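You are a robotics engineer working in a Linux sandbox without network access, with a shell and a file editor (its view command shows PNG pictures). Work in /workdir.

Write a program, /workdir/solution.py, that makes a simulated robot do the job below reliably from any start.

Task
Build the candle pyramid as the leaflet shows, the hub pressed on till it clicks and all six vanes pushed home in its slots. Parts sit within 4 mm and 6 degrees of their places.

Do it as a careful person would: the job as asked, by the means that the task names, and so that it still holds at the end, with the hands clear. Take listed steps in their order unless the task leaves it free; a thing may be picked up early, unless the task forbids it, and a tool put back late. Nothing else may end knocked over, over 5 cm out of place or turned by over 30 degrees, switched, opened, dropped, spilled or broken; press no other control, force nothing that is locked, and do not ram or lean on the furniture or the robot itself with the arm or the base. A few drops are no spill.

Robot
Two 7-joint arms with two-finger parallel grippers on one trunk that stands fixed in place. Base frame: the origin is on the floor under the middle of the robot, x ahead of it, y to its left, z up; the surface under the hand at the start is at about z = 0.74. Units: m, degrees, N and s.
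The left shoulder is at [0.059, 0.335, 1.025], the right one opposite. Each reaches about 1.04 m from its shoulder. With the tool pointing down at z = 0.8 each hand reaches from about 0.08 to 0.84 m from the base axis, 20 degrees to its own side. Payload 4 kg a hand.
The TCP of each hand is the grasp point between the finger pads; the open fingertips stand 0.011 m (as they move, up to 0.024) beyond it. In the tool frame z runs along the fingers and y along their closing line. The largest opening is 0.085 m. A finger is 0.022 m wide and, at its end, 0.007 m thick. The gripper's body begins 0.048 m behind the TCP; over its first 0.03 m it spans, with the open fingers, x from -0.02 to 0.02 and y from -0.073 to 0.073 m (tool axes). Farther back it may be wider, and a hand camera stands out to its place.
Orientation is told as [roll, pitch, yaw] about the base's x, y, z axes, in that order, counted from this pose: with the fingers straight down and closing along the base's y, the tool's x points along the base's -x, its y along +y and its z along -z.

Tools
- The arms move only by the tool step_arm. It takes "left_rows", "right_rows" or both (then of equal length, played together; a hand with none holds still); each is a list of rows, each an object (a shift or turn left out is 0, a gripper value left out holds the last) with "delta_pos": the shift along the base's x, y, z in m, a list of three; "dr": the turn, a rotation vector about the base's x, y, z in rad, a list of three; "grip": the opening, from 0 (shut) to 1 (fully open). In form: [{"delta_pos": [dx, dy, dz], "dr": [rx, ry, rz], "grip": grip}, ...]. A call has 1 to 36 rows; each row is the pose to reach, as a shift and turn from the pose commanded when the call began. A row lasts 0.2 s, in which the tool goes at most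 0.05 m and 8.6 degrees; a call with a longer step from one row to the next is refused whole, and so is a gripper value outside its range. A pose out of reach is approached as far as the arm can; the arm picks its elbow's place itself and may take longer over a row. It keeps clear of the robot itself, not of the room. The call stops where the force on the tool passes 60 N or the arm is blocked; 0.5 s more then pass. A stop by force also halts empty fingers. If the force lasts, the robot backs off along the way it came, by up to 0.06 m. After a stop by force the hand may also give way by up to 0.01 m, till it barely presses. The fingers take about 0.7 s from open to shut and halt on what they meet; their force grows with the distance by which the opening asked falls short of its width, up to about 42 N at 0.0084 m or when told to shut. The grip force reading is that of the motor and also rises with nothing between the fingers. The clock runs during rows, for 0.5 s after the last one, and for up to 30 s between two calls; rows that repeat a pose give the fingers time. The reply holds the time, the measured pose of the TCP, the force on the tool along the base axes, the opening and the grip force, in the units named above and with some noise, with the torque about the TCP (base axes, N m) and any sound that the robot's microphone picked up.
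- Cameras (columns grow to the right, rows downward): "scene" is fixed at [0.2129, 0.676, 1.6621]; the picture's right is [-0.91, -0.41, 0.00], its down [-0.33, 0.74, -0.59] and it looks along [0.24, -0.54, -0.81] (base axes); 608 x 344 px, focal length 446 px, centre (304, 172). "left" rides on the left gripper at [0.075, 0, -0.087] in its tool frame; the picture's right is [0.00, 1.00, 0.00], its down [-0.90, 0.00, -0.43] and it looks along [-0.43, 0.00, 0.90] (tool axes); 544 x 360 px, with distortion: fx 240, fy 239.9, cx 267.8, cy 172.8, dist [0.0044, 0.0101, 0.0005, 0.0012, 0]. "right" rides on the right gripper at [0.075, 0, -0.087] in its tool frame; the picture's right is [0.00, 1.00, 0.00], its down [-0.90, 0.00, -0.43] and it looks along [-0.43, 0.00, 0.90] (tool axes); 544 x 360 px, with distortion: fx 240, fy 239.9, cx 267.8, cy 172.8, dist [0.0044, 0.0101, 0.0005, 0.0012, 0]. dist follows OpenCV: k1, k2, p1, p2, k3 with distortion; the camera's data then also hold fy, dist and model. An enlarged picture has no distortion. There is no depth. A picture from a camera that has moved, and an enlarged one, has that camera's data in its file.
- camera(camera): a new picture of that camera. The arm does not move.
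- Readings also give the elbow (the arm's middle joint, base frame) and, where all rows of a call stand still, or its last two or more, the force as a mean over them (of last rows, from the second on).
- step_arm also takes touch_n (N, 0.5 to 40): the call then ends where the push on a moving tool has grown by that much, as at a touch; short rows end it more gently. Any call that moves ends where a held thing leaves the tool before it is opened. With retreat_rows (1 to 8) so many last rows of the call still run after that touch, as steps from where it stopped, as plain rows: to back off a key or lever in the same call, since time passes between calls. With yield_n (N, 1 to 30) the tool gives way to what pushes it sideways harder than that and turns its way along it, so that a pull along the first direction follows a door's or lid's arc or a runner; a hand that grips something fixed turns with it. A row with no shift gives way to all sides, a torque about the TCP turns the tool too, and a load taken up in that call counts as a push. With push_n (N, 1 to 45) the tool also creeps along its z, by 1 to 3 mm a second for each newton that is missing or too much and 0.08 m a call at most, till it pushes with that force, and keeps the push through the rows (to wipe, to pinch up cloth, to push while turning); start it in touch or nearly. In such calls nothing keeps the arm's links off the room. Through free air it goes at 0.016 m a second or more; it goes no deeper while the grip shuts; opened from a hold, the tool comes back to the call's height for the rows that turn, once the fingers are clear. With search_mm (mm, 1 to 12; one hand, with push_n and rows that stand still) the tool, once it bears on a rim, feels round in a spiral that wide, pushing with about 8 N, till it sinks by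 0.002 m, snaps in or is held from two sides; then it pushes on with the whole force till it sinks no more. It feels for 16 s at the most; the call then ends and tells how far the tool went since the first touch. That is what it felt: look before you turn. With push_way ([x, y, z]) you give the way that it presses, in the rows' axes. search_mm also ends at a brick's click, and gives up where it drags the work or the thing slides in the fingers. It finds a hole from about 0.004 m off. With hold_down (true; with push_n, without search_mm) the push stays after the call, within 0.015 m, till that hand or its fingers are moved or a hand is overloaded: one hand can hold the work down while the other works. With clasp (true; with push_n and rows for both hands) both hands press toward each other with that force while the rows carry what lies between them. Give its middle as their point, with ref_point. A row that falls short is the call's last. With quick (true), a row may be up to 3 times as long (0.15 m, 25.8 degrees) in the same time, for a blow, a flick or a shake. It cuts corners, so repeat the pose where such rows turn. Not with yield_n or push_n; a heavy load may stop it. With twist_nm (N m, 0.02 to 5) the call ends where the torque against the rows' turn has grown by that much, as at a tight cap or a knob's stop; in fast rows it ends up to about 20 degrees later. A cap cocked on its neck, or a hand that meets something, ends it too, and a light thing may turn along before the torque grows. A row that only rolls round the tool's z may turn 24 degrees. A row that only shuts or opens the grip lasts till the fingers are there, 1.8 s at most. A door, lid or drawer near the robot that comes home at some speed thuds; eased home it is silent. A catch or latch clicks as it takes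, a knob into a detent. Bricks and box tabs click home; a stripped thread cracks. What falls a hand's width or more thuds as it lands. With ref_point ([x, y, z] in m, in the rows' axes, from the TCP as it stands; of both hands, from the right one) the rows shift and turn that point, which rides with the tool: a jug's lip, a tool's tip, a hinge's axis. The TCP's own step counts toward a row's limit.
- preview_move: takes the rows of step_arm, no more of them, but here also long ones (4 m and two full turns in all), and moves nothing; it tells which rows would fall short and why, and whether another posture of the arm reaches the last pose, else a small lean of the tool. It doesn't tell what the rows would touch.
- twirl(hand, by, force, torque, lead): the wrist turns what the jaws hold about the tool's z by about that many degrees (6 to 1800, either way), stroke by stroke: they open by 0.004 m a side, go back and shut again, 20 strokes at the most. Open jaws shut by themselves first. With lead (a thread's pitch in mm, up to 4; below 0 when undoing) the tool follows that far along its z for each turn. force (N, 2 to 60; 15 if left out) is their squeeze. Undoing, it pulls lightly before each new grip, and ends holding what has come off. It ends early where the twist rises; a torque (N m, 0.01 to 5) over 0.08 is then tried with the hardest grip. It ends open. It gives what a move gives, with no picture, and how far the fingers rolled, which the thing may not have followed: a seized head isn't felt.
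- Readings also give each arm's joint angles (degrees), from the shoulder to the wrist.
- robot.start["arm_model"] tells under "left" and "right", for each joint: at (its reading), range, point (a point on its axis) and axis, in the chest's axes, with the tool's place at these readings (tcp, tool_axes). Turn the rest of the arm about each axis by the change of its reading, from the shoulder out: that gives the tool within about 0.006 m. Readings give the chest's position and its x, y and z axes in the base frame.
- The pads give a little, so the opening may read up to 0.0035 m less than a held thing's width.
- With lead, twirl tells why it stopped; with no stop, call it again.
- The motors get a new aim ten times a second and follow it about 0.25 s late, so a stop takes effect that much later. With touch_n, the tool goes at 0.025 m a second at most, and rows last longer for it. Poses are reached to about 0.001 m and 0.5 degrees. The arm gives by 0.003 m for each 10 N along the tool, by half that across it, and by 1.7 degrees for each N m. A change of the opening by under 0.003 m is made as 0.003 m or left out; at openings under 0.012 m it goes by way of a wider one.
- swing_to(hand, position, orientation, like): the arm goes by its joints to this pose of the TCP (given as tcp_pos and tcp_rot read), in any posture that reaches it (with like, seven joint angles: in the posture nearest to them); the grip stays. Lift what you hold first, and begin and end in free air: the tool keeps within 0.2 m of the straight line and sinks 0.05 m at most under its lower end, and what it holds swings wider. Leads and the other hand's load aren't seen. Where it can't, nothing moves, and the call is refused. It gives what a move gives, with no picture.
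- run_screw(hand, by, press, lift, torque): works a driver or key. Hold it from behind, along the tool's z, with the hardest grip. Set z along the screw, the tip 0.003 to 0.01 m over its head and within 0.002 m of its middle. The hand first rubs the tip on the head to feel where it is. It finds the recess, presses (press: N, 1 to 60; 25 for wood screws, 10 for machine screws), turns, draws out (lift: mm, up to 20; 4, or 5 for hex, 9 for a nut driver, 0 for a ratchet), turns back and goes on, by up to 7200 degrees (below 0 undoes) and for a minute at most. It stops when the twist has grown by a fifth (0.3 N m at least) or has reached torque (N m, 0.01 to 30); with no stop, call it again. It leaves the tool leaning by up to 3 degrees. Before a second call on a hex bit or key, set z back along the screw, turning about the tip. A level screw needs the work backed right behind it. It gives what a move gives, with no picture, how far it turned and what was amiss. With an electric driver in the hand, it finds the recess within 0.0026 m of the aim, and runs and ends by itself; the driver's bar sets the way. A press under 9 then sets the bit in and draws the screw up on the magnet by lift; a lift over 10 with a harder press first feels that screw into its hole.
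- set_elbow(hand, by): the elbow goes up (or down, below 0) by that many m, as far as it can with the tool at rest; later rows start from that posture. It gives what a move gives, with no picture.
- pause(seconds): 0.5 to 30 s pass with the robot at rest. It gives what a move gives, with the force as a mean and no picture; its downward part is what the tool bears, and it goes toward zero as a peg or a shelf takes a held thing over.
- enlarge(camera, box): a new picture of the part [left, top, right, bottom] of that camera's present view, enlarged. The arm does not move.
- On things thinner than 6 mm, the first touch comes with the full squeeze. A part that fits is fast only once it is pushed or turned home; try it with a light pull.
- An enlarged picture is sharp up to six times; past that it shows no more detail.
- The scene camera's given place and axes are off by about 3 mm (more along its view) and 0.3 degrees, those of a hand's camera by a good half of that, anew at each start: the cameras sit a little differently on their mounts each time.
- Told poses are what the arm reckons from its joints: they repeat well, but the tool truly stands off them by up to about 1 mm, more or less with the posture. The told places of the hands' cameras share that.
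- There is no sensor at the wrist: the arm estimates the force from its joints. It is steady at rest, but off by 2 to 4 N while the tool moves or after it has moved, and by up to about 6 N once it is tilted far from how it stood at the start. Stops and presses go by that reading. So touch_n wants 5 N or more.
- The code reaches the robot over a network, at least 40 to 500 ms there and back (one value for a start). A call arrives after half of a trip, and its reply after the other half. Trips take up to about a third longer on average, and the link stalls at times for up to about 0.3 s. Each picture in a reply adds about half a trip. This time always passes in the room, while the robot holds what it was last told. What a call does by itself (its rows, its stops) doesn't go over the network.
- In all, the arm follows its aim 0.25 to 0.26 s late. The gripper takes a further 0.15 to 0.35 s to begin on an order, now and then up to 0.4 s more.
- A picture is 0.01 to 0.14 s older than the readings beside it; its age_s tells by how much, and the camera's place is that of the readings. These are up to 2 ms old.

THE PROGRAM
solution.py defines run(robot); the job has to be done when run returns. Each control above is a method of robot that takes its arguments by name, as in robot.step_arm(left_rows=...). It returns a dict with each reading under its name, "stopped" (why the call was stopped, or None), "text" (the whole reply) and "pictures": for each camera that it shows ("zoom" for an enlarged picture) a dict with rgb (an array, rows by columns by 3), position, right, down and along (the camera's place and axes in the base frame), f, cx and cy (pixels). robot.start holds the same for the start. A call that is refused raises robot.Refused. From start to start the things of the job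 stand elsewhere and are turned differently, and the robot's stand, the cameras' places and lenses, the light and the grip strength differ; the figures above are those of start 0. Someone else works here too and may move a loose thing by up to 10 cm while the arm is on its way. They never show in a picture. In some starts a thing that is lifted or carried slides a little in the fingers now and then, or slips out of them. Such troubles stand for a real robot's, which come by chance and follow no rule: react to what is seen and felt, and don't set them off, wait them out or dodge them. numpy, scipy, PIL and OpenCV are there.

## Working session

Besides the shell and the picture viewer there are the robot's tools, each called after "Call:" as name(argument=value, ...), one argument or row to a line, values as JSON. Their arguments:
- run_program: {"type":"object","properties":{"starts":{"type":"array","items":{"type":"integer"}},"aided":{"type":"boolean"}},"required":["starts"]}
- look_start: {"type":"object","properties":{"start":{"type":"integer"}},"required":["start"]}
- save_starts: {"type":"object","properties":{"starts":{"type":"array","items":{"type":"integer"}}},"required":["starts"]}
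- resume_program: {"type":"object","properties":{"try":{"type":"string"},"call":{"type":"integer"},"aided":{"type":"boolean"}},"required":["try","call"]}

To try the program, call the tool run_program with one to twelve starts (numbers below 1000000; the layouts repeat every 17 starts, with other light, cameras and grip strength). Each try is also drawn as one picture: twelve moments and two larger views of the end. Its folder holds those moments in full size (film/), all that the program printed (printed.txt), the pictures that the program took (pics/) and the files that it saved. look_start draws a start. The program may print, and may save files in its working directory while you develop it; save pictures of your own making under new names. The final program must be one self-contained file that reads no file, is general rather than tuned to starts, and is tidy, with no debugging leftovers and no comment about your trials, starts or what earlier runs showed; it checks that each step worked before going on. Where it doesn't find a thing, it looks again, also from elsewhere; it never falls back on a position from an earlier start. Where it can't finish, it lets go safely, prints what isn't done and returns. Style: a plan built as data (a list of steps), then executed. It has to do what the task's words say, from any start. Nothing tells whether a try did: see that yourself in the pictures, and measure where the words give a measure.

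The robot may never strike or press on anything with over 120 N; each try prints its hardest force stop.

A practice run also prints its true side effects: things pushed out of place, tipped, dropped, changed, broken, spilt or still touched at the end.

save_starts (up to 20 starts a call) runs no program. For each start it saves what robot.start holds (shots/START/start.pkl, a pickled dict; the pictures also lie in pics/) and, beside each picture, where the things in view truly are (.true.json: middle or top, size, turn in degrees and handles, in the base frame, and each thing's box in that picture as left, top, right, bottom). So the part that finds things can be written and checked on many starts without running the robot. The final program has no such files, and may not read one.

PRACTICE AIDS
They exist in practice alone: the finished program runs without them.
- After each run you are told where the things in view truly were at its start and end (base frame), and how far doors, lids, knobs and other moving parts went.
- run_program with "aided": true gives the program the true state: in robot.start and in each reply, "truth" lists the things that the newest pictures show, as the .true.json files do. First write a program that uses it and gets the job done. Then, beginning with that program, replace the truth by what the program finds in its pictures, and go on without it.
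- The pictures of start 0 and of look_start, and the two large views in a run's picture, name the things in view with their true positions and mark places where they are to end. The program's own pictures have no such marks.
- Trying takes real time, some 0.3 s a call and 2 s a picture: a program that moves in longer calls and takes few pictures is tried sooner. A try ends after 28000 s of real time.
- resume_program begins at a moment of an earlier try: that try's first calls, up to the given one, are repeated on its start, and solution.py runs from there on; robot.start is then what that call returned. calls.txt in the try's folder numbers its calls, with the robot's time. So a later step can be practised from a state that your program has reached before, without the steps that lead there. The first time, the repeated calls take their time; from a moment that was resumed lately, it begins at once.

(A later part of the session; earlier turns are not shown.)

```bash
cd /workdir && cat src/s4_search.py
```

```text
# ---------------------------------------------------------------- finding by colour

# Mean and spread of hue (from yellow toward red), chroma and log brightness, once the table is a standard green.
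TABLE_GREEN = np.array([125.0, 145.0, 105.0])
COLOURS = {
    "table": ((-23.5, 0.34, 4.95), (4.5, 0.045, 0.28)),
    "wood": ((40.5, 0.44, 4.55), (4.5, 0.07, 0.36)),
    "paper": ((0.0, 0.05, 5.45), (60.0, 0.06, 0.2)),
    "red": ((79.0, 0.88, 4.3), (4.5, 0.18, 0.4)),
    "wax": ((18.0, 1.0, 5.0), (4.0, 0.22, 0.4)),
    "brass": ((16.0, 0.75, 5.0), (7.0, 0.35, 0.45)),
    "beech": ((27.0, 0.55, 5.0), (4.0, 0.16, 0.37)),
    "maple": ((24.0, 0.48, 5.1), (4.0, 0.12, 0.35)),
    "veneer": ((17.0, 0.28, 5.15), (5.5, 0.16, 0.4)),
    "straw": ((14.0, 0.8, 5.2), (3.5, 0.13, 0.3)),
    "leaf": ((-25.5, 0.87, 5.05), (5.0, 0.14, 0.35)),
    "fir": ((-42.0, 0.62, 4.55), (4.0, 0.13, 0.3)),
}


class Room:
    """The light and the table's place, as the first wide views show them."""

    def __init__(self, views):
        self.gains = {side: white_balance([view for view in views if view.side == side]) for side in ("left", "right")}
        spots = np.array([[(x / 100, y / 100, TABLE) for y in range(-85, 86)] for x in range(10, 70)])
        green = sum(sample(evidence(view, self, ["table"], ())[0], view.project(spots)[0] + 1) for view in views).clip(-1, 1)
        width = round(TABLE_SIZE[1] * 100)
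        near, side = max(itertools.product(range(30), range(spots.shape[1] - width)),
                         key=lambda corner: green[corner[0]:, corner[1]:corner[1] + width].sum())
        self.corner, self.overhang = spots[near, side, :2] - 0.005, 0.0

    def on_table(self, points, margin=0.0):
        """Which points are over the table, or overhang its near edge no farther than a fallen part may."""
        offsets = points[..., :2] - self.corner
        return np.all((offsets > [margin - self.overhang, margin]) & (offsets < TABLE_SIZE - margin), axis=-1)


def white_balance(views):
    """The gains that turn the table in these views into the standard green."""
    pixels = np.concatenate([view.rgb[::4, ::4].reshape(-1, 3) for view in views]).astype(float)
    green = (pixels[:, 1] ** 2 > 1.25 * pixels[:, 0] * pixels[:, 2]) & (pixels[:, 1] > np.maximum(pixels[:, 0], 60))
    return TABLE_GREEN / np.median(pixels[green], axis=0) if green.sum() > 100 else np.ones(3)


def covered(view, things):
    """The pixels that the hands and the things take up, apart from the dark faces that parts may lie on."""
    mask = np.zeros(view.rgb.shape[:2], np.uint8)
    for thing in [*view.hands, *things]:
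        for solid in thing.shape.solids:
            pixels, depth = view.project(carry(thing.pose, solid.corners))
            if solid.colour not in ("wood", "fir") and (depth > 0.01).sum() > 2:
                cv2.fillConvexPoly(mask, cv2.convexHull(np.rint(pixels[depth > 0.01]).astype(np.int32)), 1)
    return cv2.dilate(mask, np.ones((5, 5), np.uint8)) > 0


def evidence(view, room, colours, things):
    """Per colour a map from -1 (something else) over 0 (hidden, or a known thing) to 1, framed by zeros."""
    logs = np.log(cv2.GaussianBlur(view.rgb, (0, 0), 0.7).astype(np.float32) * room.gains[view.side].astype(np.float32) + 10)
    redness, yellowness = logs[..., 0] - logs[..., 1], logs[..., 1] - logs[..., 2]
    features = np.degrees(np.arctan2(redness, yellowness)), np.hypot(redness, yellowness), logs[..., 1]

    def likelihood(colour):
        return sum(-0.5 * ((feature - mean) / spread) ** 2 - float(np.log(spread))
                   for feature, mean, spread in zip(features, *COLOURS[colour]))

    ground = {name: likelihood(name) for name in ("table", "wood")}
    seen, maps = ~covered(view, things), []
    for colour in colours:
        rival = np.max([value for name, value in ground.items() if name != colour], axis=0).clip(-4.0)
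        maps.append(np.pad(np.clip((likelihood(colour) - rival) / 2, -1, 1) * seen, 1))
    return np.maximum(maps, np.max(maps, axis=0).clip(None, 0)).astype(np.float32)


class Pattern:
    """The coloured surface of one or more shapes, as a few weighted points."""

    def __init__(self, members, rng):
        found = [(shape.surface(min(0.008, shape.reach / 14)), pose) for shape, pose in members]
        points = np.concatenate([carry(pose, part[0]) for part, pose in found])
        normals = np.concatenate([part[1] @ pose[:3, :3].T for part, pose in found])
        colours = np.concatenate([part[2] for part, _ in found])
        self.colours = [name for name in COLOURS if np.sum(colours == name) > 12]
        groups = [rng.permutation(np.flatnonzero(colours == name))[:200 // len(self.colours)] for name in self.colours]
        chosen = np.concatenate(groups)
        self.points, self.normals = points[chosen].astype(np.float32), normals[chosen].astype(np.float32)
        self.colour = np.repeat(np.arange(len(groups)), [len(group) for group in groups])

    def scores(self, poses, views, maps, every=1):
        """For each pose how much of the views bears it out, above all in its weakest colour."""
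        points, normals, colour = self.points[::every], self.normals[::every], self.colour[::every]
        weights, total = np.eye(len(self.colours), dtype=np.float32)[colour], 0.0
        for view, table in zip(views, maps):
            seen = (inverse(view.camera) @ poses).astype(np.float32)
            place = [seen[:, k, :3] @ points.T + seen[:, k, 3:] for k in range(3)]
            depth = np.maximum(place[2], 0.05)
            area = -sum(place[k] * (seen[:, k, :3] @ normals.T) for k in range(3)) / depth ** 3
            u, v = (np.clip(flat / depth * float(view.f) + float(centre) + 1.5, 0, size + 1).astype(np.int32)
                    for flat, centre, size in zip(place, view.centre, view.size))
            total = total + (table[colour, v, u] * area.clip(0)) @ weights * (view.camera[2, 3] - TABLE) ** 2
        total = total / weights.sum(axis=0)
        return 2 * (total.min(axis=1) + total.mean(axis=1))


def spins(vectors):
    poses = np.tile(np.eye(4), (len(vectors), 1, 1))
    poses[:, :3, :3] = Rotation.from_rotvec(vectors).as_matrix()
    return poses


def levels(things):
    """The heights at which a loose part may lie: on the table, on a tray or the base, or on the turntable."""
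    return [TABLE, TRAY_TOP] + [thing.pose[2, 3] + DISC_TOP * MM for thing in things if thing.kind == "turntable" and thing.built]


def search(kind, views, room, known, load=(), least=0.3):
    """Poses at which the colours of the views suggest a thing of this kind with its load, best first."""
    rng, shape, loose = np.random.default_rng(len(views)), SHAPES[kind], kind in RESTS
    pattern = Pattern([(LEAFLET_MARGIN if kind == "leaflet" else shape, np.eye(4)), *load], rng)
    lifts = np.array(levels(known)) - TABLE
    maps = [evidence(view, room, pattern.colours, known) for view in views]
    for view, table in zip(views, maps) if loose else ():
        pixels = np.argwhere(table.max(axis=0) > 0)
        table[(slice(None), *pixels[~room.on_table(view.on_level(pixels[:, ::-1] - 1, TABLE))].T)] = 0

    def settled(poses, lift):
        lowest = (poses[:, 2, :3] @ shape.corners.T).min(axis=1) + poses[:, 2, 3]
        poses[:, 2, 3] += TABLE + np.clip(lift(lowest - TABLE), 0, (lifts[-1] + MM) * loose) - lowest
        return poses

    # Each guess puts a point of the pattern on the ray of a pixel that has its colour.
    guesses = []
    for view, table in zip(views, maps):
        for colour in range(len(pattern.colours)):
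            pixels = np.argwhere(table[colour] > 0.5)[:, ::-1] - 1
            count = min(len(pixels), 5000 // len(views) // len(pattern.colours))
            if count:
                tilts, yaws, rolls = np.radians(rng.choice(RESTS.get(kind, (0,)), count)), *rng.uniform(0, 7, (2, count))
                rolls = np.sign(tilts)[:, None] * [np.pi / 2, 0, 0] if kind == "vane" else rolls[:, None] * UP
                poses = spins(yaws[:, None] * UP) @ spins(tilts[:, None] * [0, 1, 0]) @ spins(rolls)
                poses = settled(poses, lambda height: rng.choice(lifts, len(height)))
                anchors = pattern.points[rng.choice(np.flatnonzero(pattern.colour == colour), count)]
                anchors = (poses[:, :3, :3] @ anchors[..., None])[..., 0] + poses[:, :3, 3]
                poses[:, :3, 3] += view.on_level(pixels[rng.choice(len(pixels), count)], anchors[:, 2:]) - anchors
                guesses.append(poses[room.on_table(poses[:, :3, 3])])
    if not sum(len(poses) for poses in guesses):
        return []
    poses = np.concatenate(guesses)
    poses = poses[np.argsort(-pattern.scores(poses, views, maps, every=4))[:32]]

    # Each of the best guesses then climbs by itself.
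    for size in np.geomspace(1.0, 0.08, 16):
        draws = rng.normal(size=(len(poses), 10, 6)) * size * (np.arange(10) > 0)[:, None]
        draws = (draws * (rng.random(draws.shape) < 0.6)).reshape(-1, 6)
        children = np.repeat(poses, 10, axis=0)
        middles = children[:, :3, :3] @ shape.middle + children[:, :3, 3]
        children = spins(draws[:, 3:] * [0.2 * loose, 0.2 * loose, 0.35]) @ children
        children[:, :3, 3] = middles - children[:, :3, :3] @ shape.middle + draws[:, :3] * min(0.25 * shape.reach, 0.03)
        children = settled(children, lambda height: height)
        scores = (pattern.scores(children, views, maps) * room.on_table(middles)).reshape(-1, 10)
        poses, scores = children[10 * np.arange(len(poses)) + scores.argmax(axis=1)], scores.max(axis=1)
        if size < 0.4:
            order = np.argsort(-scores)[:16]
            poses, scores = poses[order], scores[order]
    note("score", kind, "%.2f" % scores[0])
    return list(poses[scores > max(least, 0.7 * scores[0])])


def standing(pose, shape, level):
    """The pose raised or lowered till its lowest point is at that level."""
    return moved(pose, UP * (level - carry(pose, shape.corners)[:, 2].min()))


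def fit_turned(kind, pose, views, loose, others, reach):
    """A fit that also tries all turns of a part with sockets or slots, and takes the nearest of those alike."""
    match = fit(SHAPES[kind], pose, views, loose(pose), others, reach)
    if kind not in TURNS:
        return match
    marks, period = TURNS[kind]
    tries = [match.pose @ turn("z", yaw) for yaw in np.arange(-period / 2, period / 2, 7.5)]
    best = max((fit(marks, pose, views, freedom([0.3] * 3, [0.1, 0.1, 3], pose), others, 0.003) for pose in tries),
               key=lambda match: match.quality * min(match.count, 60))
    return fit(SHAPES[kind], best.pose, views, freedom([0.5] * 3, [0.5] * 3, best.pose), others, 0.002)


def identify(kind, guesses, views, others):
    """The best edge fit of a loose part near the guessed poses, in any of the ways it can rest."""
    shape = SHAPES[kind]
    points, _, colours = shape.surface(shape.reach / 8)
    heart = points[np.isin(colours, list(COLOURS))].mean(axis=0)

    def loose(pose):
        return freedom([3] * 3, [5] * 3, pose @ shift(*heart))

    tries = []
    for pose in guesses:
        if all(angle(pose[:3, 2], other[:3, 2]) > 8 or length(pose[:3, 3] - other[:3, 3]) > 0.005 for other in tries):
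            tries.append(pose)
    tries, place = tries[:5], carry(guesses[0], heart)
    sight = sum(unit(view.camera[:3, 3] - place) for view in views)
    for tilt, level in itertools.product(RESTS[kind], levels(others)) if shape.reach < 0.05 else ():
        for yaw in range(0, 360, 20 if tilt else 360):
            pose = standing(turn("z", yaw) @ turn("y", tilt), shape, level)
            offset = place - carry(pose, heart)
            if abs(offset[2]) < 0.012:
                tries.append(moved(pose, offset - sight * offset[2] / sight[2]))
    best = max((fit(shape, pose, views, loose(pose), others, 0.008) for pose in tries), key=lambda match: match.quality)
    return fit_turned(kind, best.pose, views, loose, others, 0.005)
```

```bash
cd /workdir && cat src/s6_cell.py
```

```text
# ---------------------------------------------------------------- moving and looking

# Places of the left camera for a look over the whole table (x, y, z, yaw, lean); the right one mirrors them.
SURVEY = [(0.48, 0.55, 1.22, 90, 25), (0.48, 0.2, 1.22, 90, 25), (0.54, 0.25, 1.2, 30, 5), (0.33, 0.22, 1.22, 0, 5)]
# Yaw and lean of the looks at the base from which the cameras' errors on their mounts are found.
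CALIBRATION = [(0, 0), (90, 35), (120, 0), (240, 0)]
FURNITURE = ("leaflet", "post tray", "vane tray", "base")
SEEN, WELL_SEEN = 0.3, 0.5


def leaning(yaw, lean):
    """The tool's orientation at that yaw, with the fingers leant toward the camera's side."""
    return turn("z", yaw) @ FINGERS_DOWN @ turn("y", lean)


def backed(pose, distance):
    """The tool drawn back along its fingers."""
    return pose @ shift(0, 0, -distance)


def overhead(arm, x, y, z, yaw, lean):
    """The tool's pose for a place of the left camera, or for its mirror image."""
    pose = leaning(arm.sign * yaw, lean)
    return moved(pose, [x, arm.sign * y, z] - (pose @ arm.mount)[:3, 3])


class Cell:
    """The two arms, and the things on the table as far as they have been seen."""

    def __init__(self, robot):
        self.robot = robot
        self.arms = [Arm(robot.start, side) for side in ("left", "right")]
        self.things, self.decoys, self.room, self.heard = [], [], None, ""
        self.rng, self.overviews, self.failures, self.surveyed = np.random.default_rng(1), 0, 0, False

    def call(self, name, **arguments):
        try:
            reply = getattr(self.robot, name)(**arguments)
        except self.robot.Refused as refusal:
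            raise Trouble(f"{name} was refused: {refusal}") from None
        for arm in self.arms:
            if arm.side + "_tcp_pos" in reply:
                arm.read(reply)
        self.heard += str(reply.get("heard", ""))
        return reply

    def other(self, arm):
        return self.arms[arm is self.arms[0]]

    def first(self, kind):
        for thing in self.things:
            if thing.kind == kind:
                return thing
        raise Trouble(f"the {kind} is missing")

    def without(self, *things):
        return [thing for thing in self.things if thing not in things]

    def relocate(self, thing, pose):
        """Moves a thing in the model, with all that it carries."""
        change, thing.pose = pose @ inverse(thing.pose), pose
        for arm in self.arms:
            if arm.held is thing:
                arm.grip = inverse(arm.pose) @ pose
        for rider in self.things:
            if rider.host is thing:
                self.relocate(rider, change @ rider.pose)

    # ---- moving

    def step(self, moves, **options):
        """One call of rows, given as poses for each arm that moves."""
        rows = {arm.side + "_rows": [dict(zip(("delta_pos", "dr"), np.array(between(arm.pose, pose)).tolist()))
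                                     for pose in poses] for arm, poses in moves.items()}
        return self.call("step_arm", **rows, **options)

    def play(self, arm, route):
        """Follows a route through free air."""
        for first in range(0, len(route.rows), 21):
            chunk = route.rows[first:first + 21]
            stop = self.step({arm: chunk})["stopped"]
            by, rotation = between(arm.pose, chunk[-1])
            if stop or length(by) > 0.008 or length(rotation) > 0.06:
                raise Trouble(f"the {arm.side} hand did not get through: {stop}")

    def slide(self, arm, goal, stride=0.015, **options):
        """Goes straight to a pose nearby, and tells whether something stopped the hand."""
        return bool(self.step({arm: [*path(arm.pose, goal, stride=stride)[1::2], goal]}, **options)["stopped"])

    def steer(self, arm, goal, **options):
        """Goes to a pose nearby more closely than one move does, and tells whether nothing stopped the hand."""
        return not any(length((arm.pose - goal)[:3, 3]) > 0.00035 and self.slide(arm, goal, **options) for _ in range(4))

    def route(self, arm, *goals):
        """The route to the first of the goals to which there is one."""
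        outline, things, other = arm.outline(), self.without(arm.held), self.other(arm).body()
        return next(filter(None, (find_route(arm, arm.pose, arm.joints, goal, outline, things, other) for goal in goals)), None)

    def travel(self, arm, goal):
        route = self.route(arm, goal)
        if not route:
            raise Trouble(f"the {arm.side} hand finds no free way")
        self.play(arm, route)

    def set_fingers(self, arm, opening):
        self.call("step_arm", **{arm.side + "_rows": [{"grip": float(min(opening / WIDEST, 1))}]})

    def park(self, arm):
        """Takes the hand out of the way, and the arm back to a posture that leaves all joints room."""
        stuck = False
        for _ in range(10):
            to_go = (arm.park - arm.pose)[:3, 3]
            if length(to_go) < 0.01:
                break
            route, stuck = not stuck and self.route(arm, arm.park, moved(arm.pose, to_go)), False
            if route:
                try:
                    self.play(arm, route)
                except Trouble:
                    stuck = True
            elif self.can_swing(arm):
                break
            else:
                self.edge_out(arm)
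        else:
            raise Trouble(f"the {arm.side} hand finds no way out")
        if length(to_go) >= 0.01:
            self.swing_home(arm)
        elif np.abs(np.degrees(arm.joints) - PARK_JOINTS).max() > 25:
            with contextlib.suppress(Trouble):
                self.swing_home(arm)

    def can_swing(self, arm):
        """Whether the arm stays well clear of the things if its joints go straight to their places of rest."""
        postures = np.linspace(arm.joints, np.radians(PARK_JOINTS), 25)
        bodies = np.array([arm.body_at(arm.posture(joints)[0], joints) for joints in postures])
        return arm.pose[2, 3] > 1.05 and gaps(bodies, self.without(arm.held)).min() > 0.03

    def edge_out(self, arm):
        """A short move, up and homeward if that can be, for a hand that has no route."""
        room, best = clearance(arm.outline(), self.without(arm.held), self.other(arm).body()), (-np.inf, None)
        for _ in range(80):
            size = self.rng.choice([0.3, 1])
            goal = moved(arm.pose, self.rng.normal(0.04 * UP, 0.04) * size, self.rng.normal(0, 0.15, 3) * size)
            poses = np.array([arm.pose, *path(arm.pose, goal, stride=0.015)])
            gap, followed = room(poses), arm.follow(arm.joints, poses[1:])
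            worth = (goal[2, 3] - length((goal - arm.park)[:3, 3]) / 2 + 3 * gap[-1] + 50 * min(gap.min() - min(gap[0], 0.012), 0)
                     + 0.15 * bool(followed and gaps(followed[1], self.things).min() > 0))
            best = max(best, (worth, goal), key=lambda option: option[0])
        self.slide(arm, best[1], touch_n=12)

    def swing_home(self, arm):
        angles = Rotation.from_matrix((arm.park @ FINGERS_DOWN)[:3, :3]).as_euler("xyz", degrees=True)
        self.call("swing_to", hand=arm.side, position=arm.park[:3, 3].tolist(), orientation=angles.tolist(),
                  like=PARK_JOINTS.tolist())

    # ---- looking

    def look(self, arm, points=None):
        """A picture of the hand's camera, enlarged round the points."""
        size = np.array(arm.lens["rgb"].shape[1::-1])
        low, high = np.zeros(2), size
        if points is not None:
            local = carry(inverse(arm.pose @ arm.mount), points)
            pixels = np.clip([arm.lens["cx"], arm.lens["cy"]] + arm.lens["f"] * local[:, :2] / local[:, 2:].clip(0.02), 0, size)
            span = size * np.clip(np.max((np.ptp(pixels, axis=0) + 24) / size), 1 / 6, 1)
            low = np.clip((pixels.min(axis=0) + pixels.max(axis=0) - span) / 2, 0, size - span)
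            high = low + span
        reply = self.call("enlarge", camera=arm.side, box=[int(round(edge)) for edge in (*low, *high)])
        hands = [Thing("hand", hand.pose, hand_shape(hand.opening)) for hand in self.arms]
        return View(reply["pictures"]["zoom"], arm.side, arm.camera_error, hands)

    def look_from(self, arm, poses, points=None):
        """A list with one view, from the first of the poses to which there is a route, or from as near as the hand gets."""
        route = self.route(arm, *poses)
        if not route:
            return []
        with contextlib.suppress(Trouble):
            self.play(arm, route)
        return [self.look(arm, points)]

    def aimed(self, arm, target, distance, yaw, lean):
        """The tool's pose from which the camera sees the target clear of the fingers."""
        camera = leaning(yaw, lean) @ arm.mount
        return moved(leaning(yaw, lean), target - distance * unit(camera[:3, 2] - 0.3 * camera[:3, 1]) - camera[:3, 3])

    def peer(self, arm, thing, margin, earlier):
        """The earlier views of a thing and a close one from another side, if the camera can get there."""
        middle, partner = thing.middle(), self.other(arm)
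        distances = np.array([0.17, 0.24, 0.32]) + thing.shape.reach
        poses = np.array([self.aimed(arm, middle, *setting)
                          for setting in itertools.product(distances, range(0, 360, 30), (-25, -5, 45, 70))])
        eyes = (poses @ arm.mount)[:, :3, 3]
        costs = arm.strain(poses) + 5 * np.linalg.norm(eyes - middle, axis=1)
        costs += [length(between(arm.pose, pose)[1]) / 3 for pose in poses] + self.rng.uniform(0, min(self.failures, 2), len(poses))
        costs += 100 * (clearance(arm.outline(), self.things, partner.body())(poses) < 0.022)
        for view in earlier:
            costs += 8 * (unit(eyes - middle) @ unit(view.camera[:3, 3] - middle) - 0.75).clip(0) / 0.25
        spots = carry(thing.pose, thing.shape.surface(thing.shape.reach / 3)[0])
        screens = self.without(thing) + [Thing("hand", partner.pose, hand_shape(partner.opening))]
        order = sorted(np.argsort(costs)[:40], key=lambda k: costs[k] + 4 * hidden(spots, eyes[k], screens).mean())
        around = np.concatenate([thing.corners() + offset for offset in np.r_[np.eye(3), -np.eye(3)] * margin])
        return [*earlier, *self.look_from(arm, poses[order[:12]], around)]

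    def look_round(self, thing, margin, earlier=()):
        """The earlier views of a thing and two more, by the nearest hand that is free."""
        arm = min((arm for arm in self.arms if not arm.held), key=lambda arm: length(arm.points[1] - thing.middle()))
        self.park(self.other(arm))
        views = self.peer(arm, thing, margin, self.peer(arm, thing, margin, earlier))
        if not views:
            raise Trouble(f"no camera gets near the {thing.kind}")
        return views

    def overview(self):
        """Wide views of the whole table by each hand that is free, from other places each time."""
        views, scatter = [], min(self.overviews, 2) / 2 * np.array([0.07, 0.08, 0.02, 25, 8])
        self.overviews += 1
        for arm in self.arms:
            self.park(arm)
        for arm in self.arms:
            if not arm.held:
                self.set_fingers(arm, WIDEST)
                for place in SURVEY:
                    places = [place + scatter * share * self.rng.uniform(-1, 1, 5) for share in (1, 1, 0.5, 0)]
                    views += self.look_from(arm, [overhead(arm, *place) for place in places])
                self.park(arm)
        return views

    def measure(self, thing, views, loose, reach=0.005, or_else=(), firm=None):
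        """Fits a thing anew, from other poses as well if it fits poorly, and tells whether it was there.

        A fit within the firm freedom, if one is given, is preferred unless it is clearly worse.
        """
        others = self.without(thing)
        best = fit(thing.shape, thing.pose, views, loose, others, reach)
        for pose in or_else if best.quality < WELL_SEEN else ():
            match = fit(thing.shape, pose, views, loose, others, reach)
            best = match if match.quality > best.quality + 0.05 else best
        if firm is not None:
            match = fit(thing.shape, thing.pose, views, firm, others, 0.004)
            best = match if match.quality > max(best.quality * 0.8, SEEN) else best
        if best.quality >= SEEN:
            self.relocate(thing, best.pose)
        return best.quality >= SEEN

    def locate(self, thing, views):
        """Finds a thing in wide views, and takes what it carries along in the model."""
        riders = [rider for rider in self.things if rider.host is thing or (rider.built and thing.kind == "base")]
        load = [(rider.shape, inverse(thing.pose) @ rider.pose) for rider in riders if not rider.built]
        known = self.without(thing, *riders)
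        guesses = search(thing.kind, views, self.room, known + self.decoys, load, 0.3 if thing.kind in FURNITURE else 0.15)
        if not guesses:
            self.decoys = []
            raise Trouble(f"no {thing.kind} is to be seen")
        if thing.kind in FURNITURE:
            fits = [fit(thing.shape, pose, views, freedom([4, 4, 0.5], [0.1, 0.1, 2], pose), known, 0.012)
                    for pose in (thing.pose, *guesses[:6])]
            guesses = [max(fits, key=lambda match: match.quality + 0.03 * (match is fits[0])).pose]
        if thing.kind == "base":
            guesses = sorted((guesses[0] @ turn("z", yaw) for yaw in range(0, 360, 90)),
                             key=lambda pose: angle(pose[:3, 0], thing.pose[:3, 0]))
        self.relocate(thing, guesses[0])
        thing.sure = thing.kind in FURNITURE

    def spot(self, kind, views):
        """Adds a thing of a kind that the views show and that is not known yet, with what is kept on it."""
        thing = Thing(kind, np.eye(4))
        self.things += [Thing(name, pose, host=thing) for name, pose in KEPT.get(kind, ())]
        self.locate(thing, views)
        self.things.append(thing)

    def inspect(self, thing):
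        """Finds out from close by how a loose thing lies. One that is not there is struck from the model."""
        views, others = [], self.without(thing)
        for _ in range(2):
            views = self.look_round(thing, 0.025, views)
            guesses = search(thing.kind, views, self.room, others)
            match = identify(thing.kind, guesses[:1] + [thing.pose] + guesses[1:], views, others)
            if not guesses or match.quality >= WELL_SEEN:
                break
            thing.pose = match.pose
        if match.quality < (SEEN if guesses else WELL_SEEN):
            self.things.remove(thing)
            self.decoys = self.decoys[-2:] + [thing]
            raise Trouble(f"the {thing.kind} is not where it seemed to be")
        if length(match.pose[:3, 3] - thing.pose[:3, 3]) > 0.01:
            thing.host = None
        thing.pose, thing.sure = match.pose, True

    def calibrate(self, views):
        """Finds each camera's error on its mount from looks at the base, and corrects the views for it."""
        base, looks = self.first("base"), {}
        for arm in self.arms:
            looks[arm.side] = []
            for yaw, lean in CALIBRATION:
                poses = [self.aimed(arm, base.middle(), distance, arm.sign * (yaw + off), lean)
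                         for distance, off in ((0.38, 0), (0.33, 0), (0.33, 25), (0.33, -25))]
                looks[arm.side] += self.look_from(arm, poses, base.corners())
            self.park(arm)
        base.pose, errors = mounting_errors(base.pose, looks)
        for arm in self.arms:
            arm.camera_error = errors[arm.side]
        for view in views:
            view.camera = view.told @ errors[view.side]

    def survey(self):
        """Finds all that is on the table."""
        for arm in self.arms:
            self.slide(arm, moved(arm.pose, UP * max(1.08 - arm.pose[2, 3], 0)), stride=0.04)
            self.swing_home(arm)
        views, self.things = self.overview(), []
        self.room = Room(views)
        for kind in (*FURNITURE, "hub", "turntable", "tree", "skep"):
            self.spot(kind, views)
        self.calibrate(views)
        for thing in self.things:
            if thing.kind in KEPT:
                self.measure(thing, views, freedom([2, 2, 0.5], [0.1, 0.1, 1], thing.pose))
        self.room.overhang, self.surveyed = 0.06, True
```

```bash
cd /workdir && cat src/s8_job.py | sed -n 1,330p
```

```text
# ---------------------------------------------------------------- building

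PATIENCE = 10
# The push down on the hub that keeps the base from sliding off under it while a vane is pushed in.
BEARING_DOWN = 18
# A vane that firm pushes move no farther counts as home if it is measured this near to it.
HOME = 1.4 * MM
# How far to the side of a slot's measured middle the tang is tried, one after the other.
PROBES = np.array([0, 1.1, -1.1, 2.1, -2.1, 0.5, -0.5]) * MM


def shifted_about(pose, *distances):
    return [moved(pose, [x, y, 0]) for distance in distances for x, y in ring(distance, int(distance / MM))]


class Handler(Planner):
    """Picks parts up, carries them and lets them go."""

    def holder(self):
        return next((arm for arm in self.arms if arm.held), None)

    @staticmethod
    def grasp_of(arm):
        return Grasp(inverse(arm.grip), arm.width)

    def onward(self, arm, step):
        """The way by which the arm can build in the part that it holds, if there is one. A vane has to be held by its faces."""
        if step.kind == "vane" and arm.width > GRASPS["vane"][0].width:
            return None
        return self.way_to_seat(arm, step, self.grasp_of(arm), *self.choices(step, arm.held), arm.pose, arm.joints)

    def fetch(self, step):
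        """Picks up a part for the step, a stray one first, and returns the arm that holds it."""
        parts = [thing for thing in self.things if thing.kind == step.kind and not thing.built]
        for part in parts:
            if not part.sure:
                self.inspect(part)
        strays, kept = [part for part in parts if not part.host], [part for part in parts if part.host]
        planners = self.direct_plans, self.relay_plans, self.shift_plans
        for group, planner in itertools.product([[stray] for stray in strays] + [kept] * bool(kept), planners):
            plans = [plan for arm in self.arms for plan in itertools.islice(planner(arm, step, group), 2)]
            if plans:
                _, arm, part, grasp = min(plans, key=lambda plan: plan[0])
                self.park(self.other(arm))
                self.grasp(arm, part, grasp)
                part.origin = part.pose
                self.slide(arm, moved(arm.pose, UP * LIFT), stride=0.008)
                self.check_hold(arm)
                return arm
            if step.kind == "vane" and group != kept and planner == planners[-1]:
                self.drag(group[0])
        (strays or kept)[0].sure = False
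        raise Trouble(f"no grasp of the {step.kind} is free")

    def drag(self, vane):
        """Draws a vane that no grasp can get at into the open, if there is a way, and has the step begun anew then."""
        plans = [plan for arm in self.arms for plan in itertools.islice(self.drag_plans(arm, vane), 3)]
        if plans:
            _, arm, tool, by = min(plans, key=lambda plan: plan[0])
            self.park(self.other(arm))
            self.set_fingers(arm, 0)
            self.travel(arm, backed(tool, APPROACH))
            self.slide(arm, backed(tool, 0.01))
            self.slide(arm, moved(tool, -UP * 0.003), stride=0.003, touch_n=6)
            self.step({arm: [moved(arm.pose, by * share) for share in np.linspace(0, 1, 14)]}, push_n=7, push_way=[0, 0, -1])
            vane.pose, vane.sure = moved(vane.pose, by), False
            self.slide(arm, moved(arm.pose, UP * LIFT))
            raise Trouble("the vane has to be grasped anew")

    def grasp(self, arm, part, grasp):
        self.set_fingers(arm, grasp.width + grasp.room)
        self.travel(arm, backed(part.pose @ grasp.pose, APPROACH))
        loose = freedom([2.5, 2.5, 1], [2, 2, 2], shift(*part.middle()))
        part.sure = self.measure(part, [self.look(arm, part.corners())], loose, 0.007)
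        if not part.sure:
            (part.host or part).sure = False
            raise Trouble(f"the {part.kind} is not where it was")
        tool = part.pose @ grasp.pose
        self.slide(arm, backed(tool, 0.6 * APPROACH))
        if self.slide(arm, tool, touch_n=10) and length(arm.pose[:3, 3] - tool[:3, 3]) > 0.003:
            part.sure = False
            self.slide(arm, backed(tool, APPROACH))
            raise Trouble(f"something is in the way of the fingers at the {part.kind}")
        if grasp.sink:
            self.slide(arm, moved(tool, -UP * grasp.sink))
        self.set_fingers(arm, 0)
        arm.held, arm.grip, arm.width, part.host = part, inverse(grasp.pose), grasp.width, None
        self.check_hold(arm)

    @staticmethod
    def holds(arm):
        return max(arm.width - 0.009, 0.0012) < arm.opening < arm.width + 0.006

    def check_hold(self, arm):
        if not self.holds(arm):
            raise Trouble(f"the {arm.held.kind} is not in the fingers")

    def let_go(self, arm):
        """Opens the fingers a little and draws them back."""
        arm.held = None
        self.set_fingers(arm, arm.opening + ROOM_TO_LET_GO)
        self.slide(arm, backed(arm.pose, APPROACH))

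    def find_in_hand(self, arm, views):
        """Measures how the held part sits in the fingers, in which it may have slid or swung."""
        part, pads = arm.held, backed(arm.pose, -0.012)
        slips = [moved(part.pose, pads[:3, 1] * aside * MM) for aside in (-1.5, 1.5, -3, 3)]
        down = unit(pads[:3, 1] * pads[2, 1] - UP)
        slides = [0 * down] + [way * far * MM for way in [pads[:3, 2]] + [down] * (angle(down, pads[:3, 2]) > 20) for far in (8, 17)]
        slips += [moved(pads @ turn("y", swing) @ inverse(pads) @ part.pose, by)
                  for swing, by in itertools.product(sorted(range(-45, 46, 9), key=abs), slides)]
        firm = freedom([1, 0.4, 1], [0.7, 0.6, 1], pads) if part.kind in ("post", "candle") else None
        if not self.measure(part, views, freedom([2.5, 0.5, 2.5], [1.5, 4, 2], pads), 0.007, slips, firm):
            raise Trouble(f"the {part.kind} is not seen in the fingers")

    def hand_over(self, giver, step):
        """Passes the held part to the other hand and returns that arm, or else lays it down for a new grasp."""
        part, taker = giver.held, self.other(giver)
        self.park(taker)
        self.find_in_hand(giver, [self.look(giver, part.corners())])
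        meeting = self.meeting(giver, step, part, self.grasp_of(giver), giver.pose, giver.joints)
        if not meeting:
            self.set_down(giver)
            raise Trouble(f"the {part.kind} has to be grasped anew")
        self.play(giver, meeting[1])
        self.check_hold(giver)
        self.find_in_hand(giver, [self.look(giver, part.corners())])
        self.grasp(taker, part, meeting[0])
        self.let_go(giver)
        self.park(giver)
        return taker

    def go_to_seat(self, arm, step, seats, things):
        """Carries the held part in front of the best of the seats, and returns that."""
        way = self.way_to_seat(arm, step, self.grasp_of(arm), seats, things, arm.pose, arm.joints, ahead=False)
        if not way:
            raise Trouble(f"there is no free way for the {step.kind}")
        self.play(arm, way[1])
        self.check_hold(arm)
        return way[0]

    def bring(self, arm, step, seats, things, sight):
        """Goes in front of a seat and sights it, anew if the part turns out to have slid, and returns the seat."""
        for _ in range(4):
            seat, grip = self.go_to_seat(arm, step, seats, things), arm.grip
            sight(seat)
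            by, rotation = between(grip, arm.grip)
            if length(by) < 0.006 and length(rotation) < 0.07:
                return seat
        raise Trouble(f"the {step.kind} keeps sliding in the fingers")

    def set_down(self, arm):
        """Lays the held part on a free place of the table."""
        part = arm.held
        place = self.go_to_seat(arm, Step(part.kind, None, [], 0.01), self.spare_places(arm), self.without(part))
        self.slide(arm, place @ inverse(arm.grip), stride=0.005, touch_n=6)
        part.sure = False
        self.let_go(arm)


class Stacker(Handler):
    """Builds in the parts that go in from above."""

    @staticmethod
    def play_of(host):
        if host.kind == "base":
            return freedom([2, 2, 0.5], [0.1, 0.1, 1], host.pose)
        return freedom([1, 1, 0.5], [2, 2, 5], host.pose)

    def true_up(self, turntable):
        """Measures how the turntable is turned and how it leans."""
        views, start = self.look_round(turntable, 0.005), aligned(turntable.pose, UP)
        match = fit_turned("turntable", start, views, lambda pose: self.play_of(turntable), self.without(turntable), 0.006)
        if match.quality < SEEN:
            self.first("base").sure = False
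            raise Trouble("the turntable is not where it was")
        self.relocate(turntable, match.pose)
        cross = self.first("cross")
        if cross.built:
            self.measure(cross, views, freedom([1, 1, 1], [0.5, 0.5, 1], cross.pose))

    def sight(self, arm, host, seat, twice):
        """Measures the held part and what takes it in one picture, and in one of the other hand's where that helps."""
        part, base = arm.held, self.first("base")
        around = carry(host.pose @ seat, [(x, y, 0.01) for x, y in ring(0.08 if part.kind in ("turntable", "cross") else 0.05, 8)])
        corners = part.corners()
        views = [self.look(arm, np.r_[corners[corners[:, 2] < corners[:, 2].min() + 0.1], around])]
        if twice or abs(unit(views[0].camera[:3, 3] - part.middle()) @ part.pose[:3, 2]) > 0.9:
            views = self.peer(self.other(arm), part, 0.04, views)
            self.park(self.other(arm))
        self.find_in_hand(arm, views)
        if part.kind == "hub":
            cross = self.first("cross")
            match = fit(cross.shape, cross.pose, views, freedom([2, 2, 0.5], [0.3, 0.3, 1], cross.pose), self.without(cross))
            base.sure = match.quality >= SEEN
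            self.relocate(base, moved(base.pose, base.sure * (match.pose - cross.pose)[:3, 3]))
        else:
            base.sure = self.measure(host, views, self.play_of(host), 0.005, shifted_about(host.pose, 0.007))
        if not base.sure:
            raise Trouble(f"the {host.kind} is not where it was")

    def thread(self, arm, tool):
        """Slips the cross over the tip of the shaft and leads it down to the posts."""
        turntable, cross = self.first("turntable"), arm.held
        self.measure(turntable, [self.look(arm, turntable.corners())], self.play_of(turntable))
        tip = carry(turntable.pose, UP * SHAFT_TOP * MM)
        over = moved(tool, tip - carry(tool @ arm.grip, cross.shape.middle) + UP * CROSS_TOP * MM / 2)
        self.slide(arm, moved(over, UP * 0.004))
        return not (self.slide(arm, moved(over, -UP * 0.008), stride=0.003, touch_n=6)
                    or self.slide(arm, moved(tool, UP * 0.016), stride=0.005, touch_n=8))

    def lower(self, arm, step, seat, feel):
        """Lowers the held part into its seat, and tells whether it got there.

        If told to feel, it feels round for the seat, and is content with a part that has entered and can sink by itself.
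        """
        tool = self.seat_pose(step, seat) @ inverse(arm.grip)
        if not (self.thread(arm, tool) if step.kind == "cross" else self.steer(arm, moved(tool, UP * (step.depth + 0.004)), touch_n=10)):
            return False
        self.heard = ""
        self.slide(arm, moved(tool, UP * (-0.006 if step.pushes else 0.0005)), stride=0.003, touch_n=8)
        self.check_hold(arm)
        note("touch", step.kind, (arm.pose[:3, 3] - tool[:3, 3]) / MM)
        entered = (TENON * MM if step.kind == "cross" else step.depth) - 0.005
        if feel and (arm.pose - tool)[2, 3] > entered:
            self.step({arm: [arm.pose] * 8}, push_n=10, push_way=[0, 0, -1], search_mm=3)
        if (arm.pose - tool)[2, 3] > (entered if feel else min(entered, 0.006)):
            return False
        place = arm.pose
        for force in step.pushes:
            self.step({arm: [moved(place, UP * (arm.pose - place)[2, 3])] * 8}, push_n=force, push_way=[0, 0, -1])
            note("pushed", step.kind, force, (arm.pose[:3, 3] - tool[:3, 3]) / MM, self.heard)
            if "snap" in self.heard if step.kind == "hub" else (arm.pose - tool)[2, 3] < 0.001:
                break
        self.slide(arm, moved(place, UP * (arm.pose - place)[2, 3]))
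        if step.kind == "hub" and "snap" not in self.heard:
            self.flaws.append("the hub's click")
        return feel or step.kind == "hub" or (arm.pose - tool)[2, 3] < 0.0035

    def build_in(self, arm, step):
        """Sets the held part into a seat from above, lets go, and checks that it sits there."""
        part, host = arm.held, self.first(step.host)
        for attempt in range(4):
            seat = self.bring(arm, step, *self.choices(step, part), lambda seat: self.sight(arm, host, seat, attempt % 2))
            if self.lower(arm, step, seat, feel=attempt > 0):
                views = [self.look(arm, part.corners())]
                if not step.pushes:
                    self.measure(part, views, freedom([1.5] * 3, [1.5, 6, 1.5], backed(arm.pose, -0.012)), 0.007)
                if step.pushes or length((part.pose - host.pose @ seat)[:3, 3]) < 0.0035:
                    break
            self.slide(arm, moved(arm.pose, UP * (step.depth + HOVER - (part.pose - host.pose @ seat)[2, 3])), stride=0.008)
        else:
            raise Trouble(f"the {step.kind} does not go into its seat")
        self.let_go(arm)
        views.append(self.look(arm, part.corners()))
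        part.pose = host.pose @ seat
        loose = freedom([0.7, 0.7, 2], [1.5, 1.5, 2], part.pose)
        part.sure = self.measure(part, views[1:], loose) or self.measure(part, self.look_round(part, 0.01), loose)
        note("left at", show(inverse(host.pose @ seat) @ part.pose))
        if not part.sure:
            raise Trouble(f"the {step.kind} does not sit in its seat")
        part.host, part.built = host, True


class Builder(Stacker):
    """Fits the vanes, works through the plan, and sets right what goes wrong."""

    def __init__(self, robot):
        super().__init__(robot)
        self.anchor, self.unladen, self.aside, self.flaws = None, 0.0, 0.3 * MM, []

    def gauge_hub(self, views, loose, strays=(0.006,)):
        """Measures the hub. Where it stands farther out than the shaft's play lets it, the base has slid."""
        hub, base, before = self.first("hub"), self.first("base"), self.first("hub").pose
        if not self.measure(hub, views, loose, 0.007, shifted_about(before, *strays)):
            base.sure = False
            raise Trouble("the hub is not where it was")
        pose, off = hub.pose, (hub.pose - self.first("cross").pose)[:3, 3] * [1, 1, 0]
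        self.relocate(hub, before)
        self.relocate(base, moved(base.pose, unit(off) * max(length(off) - SHAFT_PLAY * MM, 0)))
        self.turn_rotor_to(pose)

    def gauge_rotor(self, arm):
        """Measures the hub with the vanes that it has, however it has turned."""
        hub, *vanes = self.rotor()
        self.relocate(hub, upright(*hub.pose[:3, 3], heading(hub.pose[:3, 0])))
        blades = [solid for vane in vanes for solid in vane_solids(inverse(hub.pose) @ vane.pose)]
        views = [self.look(arm, carry(hub.pose, [(x, y, 0.013) for x, y in ring(0.12 if vanes else 0.04, 12)]))]
        self.gauge_hub(views, freedom([2, 2, 0.5], [0.5, 0.5, 1], hub.pose), (0.006, 0.014, 0.022))
        shape, telling, reach = (Shape(blades), vanes, 0.007) if vanes else (TURNS["hub"][0], [hub], 0.003)
        loose, span = freedom([0.5] * 3, [0.5, 0.5, 2.5], hub.pose), 180 if 0 < len(vanes) < 6 else 30
        fits = {yaw: fit(shape, hub.pose @ turn("z", yaw), views, loose, self.without(*telling), reach) for yaw in range(-span, span, 6)}
        yaw = max(fits, key=lambda yaw: max(fits[yaw].quality - 0.25, 0.01) * fits[yaw].count * (1 - min(abs(yaw), 60) / 400))
        self.turn_rotor_to(fits[yaw].pose)

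    def turn_rotor_to(self, pose):
        """Moves the hub in the model, and turns the turntable along."""
        hub, turntable = self.first("hub"), self.first("turntable")
        self.relocate(turntable, turntable.pose @ turn("z", heading(pose[:3, 0]) - heading(hub.pose[:3, 0])))
        self.relocate(hub, pose)

    def take_knob(self, arm, hold):
        """Brings the open fingers round the hub's knob."""
        hub = self.first("hub")
        offset = hold[:3, 3] - hub.pose[:3, 3]
        self.set_fingers(arm, KNOB + ROOM_TO_GRASP)
        self.travel(arm, backed(hold, 0.06))
        self.gauge_rotor(arm)
        hold = moved(hold, hub.pose[:3, 3] + offset - hold[:3, 3])
        self.slide(arm, backed(hold, 0.03))
        if self.slide(arm, hold, touch_n=8) and (arm.pose - hold)[2, 3] > 0.003:
            raise Trouble("something is in the way of the fingers at the hub")

    def turn_rotor(self, arm, degrees):
        """Turns the hub by its knob, stroke by stroke, and leaves the open fingers as they stood."""
        hub, rest, strokes = self.first("hub"), arm.pose, int(np.ceil(abs(degrees) / 65)) * (abs(degrees) > 3)
        axis = shift(*hub.pose[:3, 3])

        def arc(first, last):
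            yaws = np.linspace(first, last, int(abs(last - first) / 6.5) + 2)[1:]
            return [axis @ turn("z", yaw) @ inverse(axis) @ rest for yaw in yaws]

        yaw, stroke = 0, degrees / max(strokes, 1)
        first = -stroke if arm.follow(arm.joints, arc(0, -stroke)) else 0
        for _ in range(strokes):
            self.step({arm: arc(yaw, first)})
            self.set_fingers(arm, KNOB - 0.003)
            self.step({arm: arc(first, first + stroke)})
```

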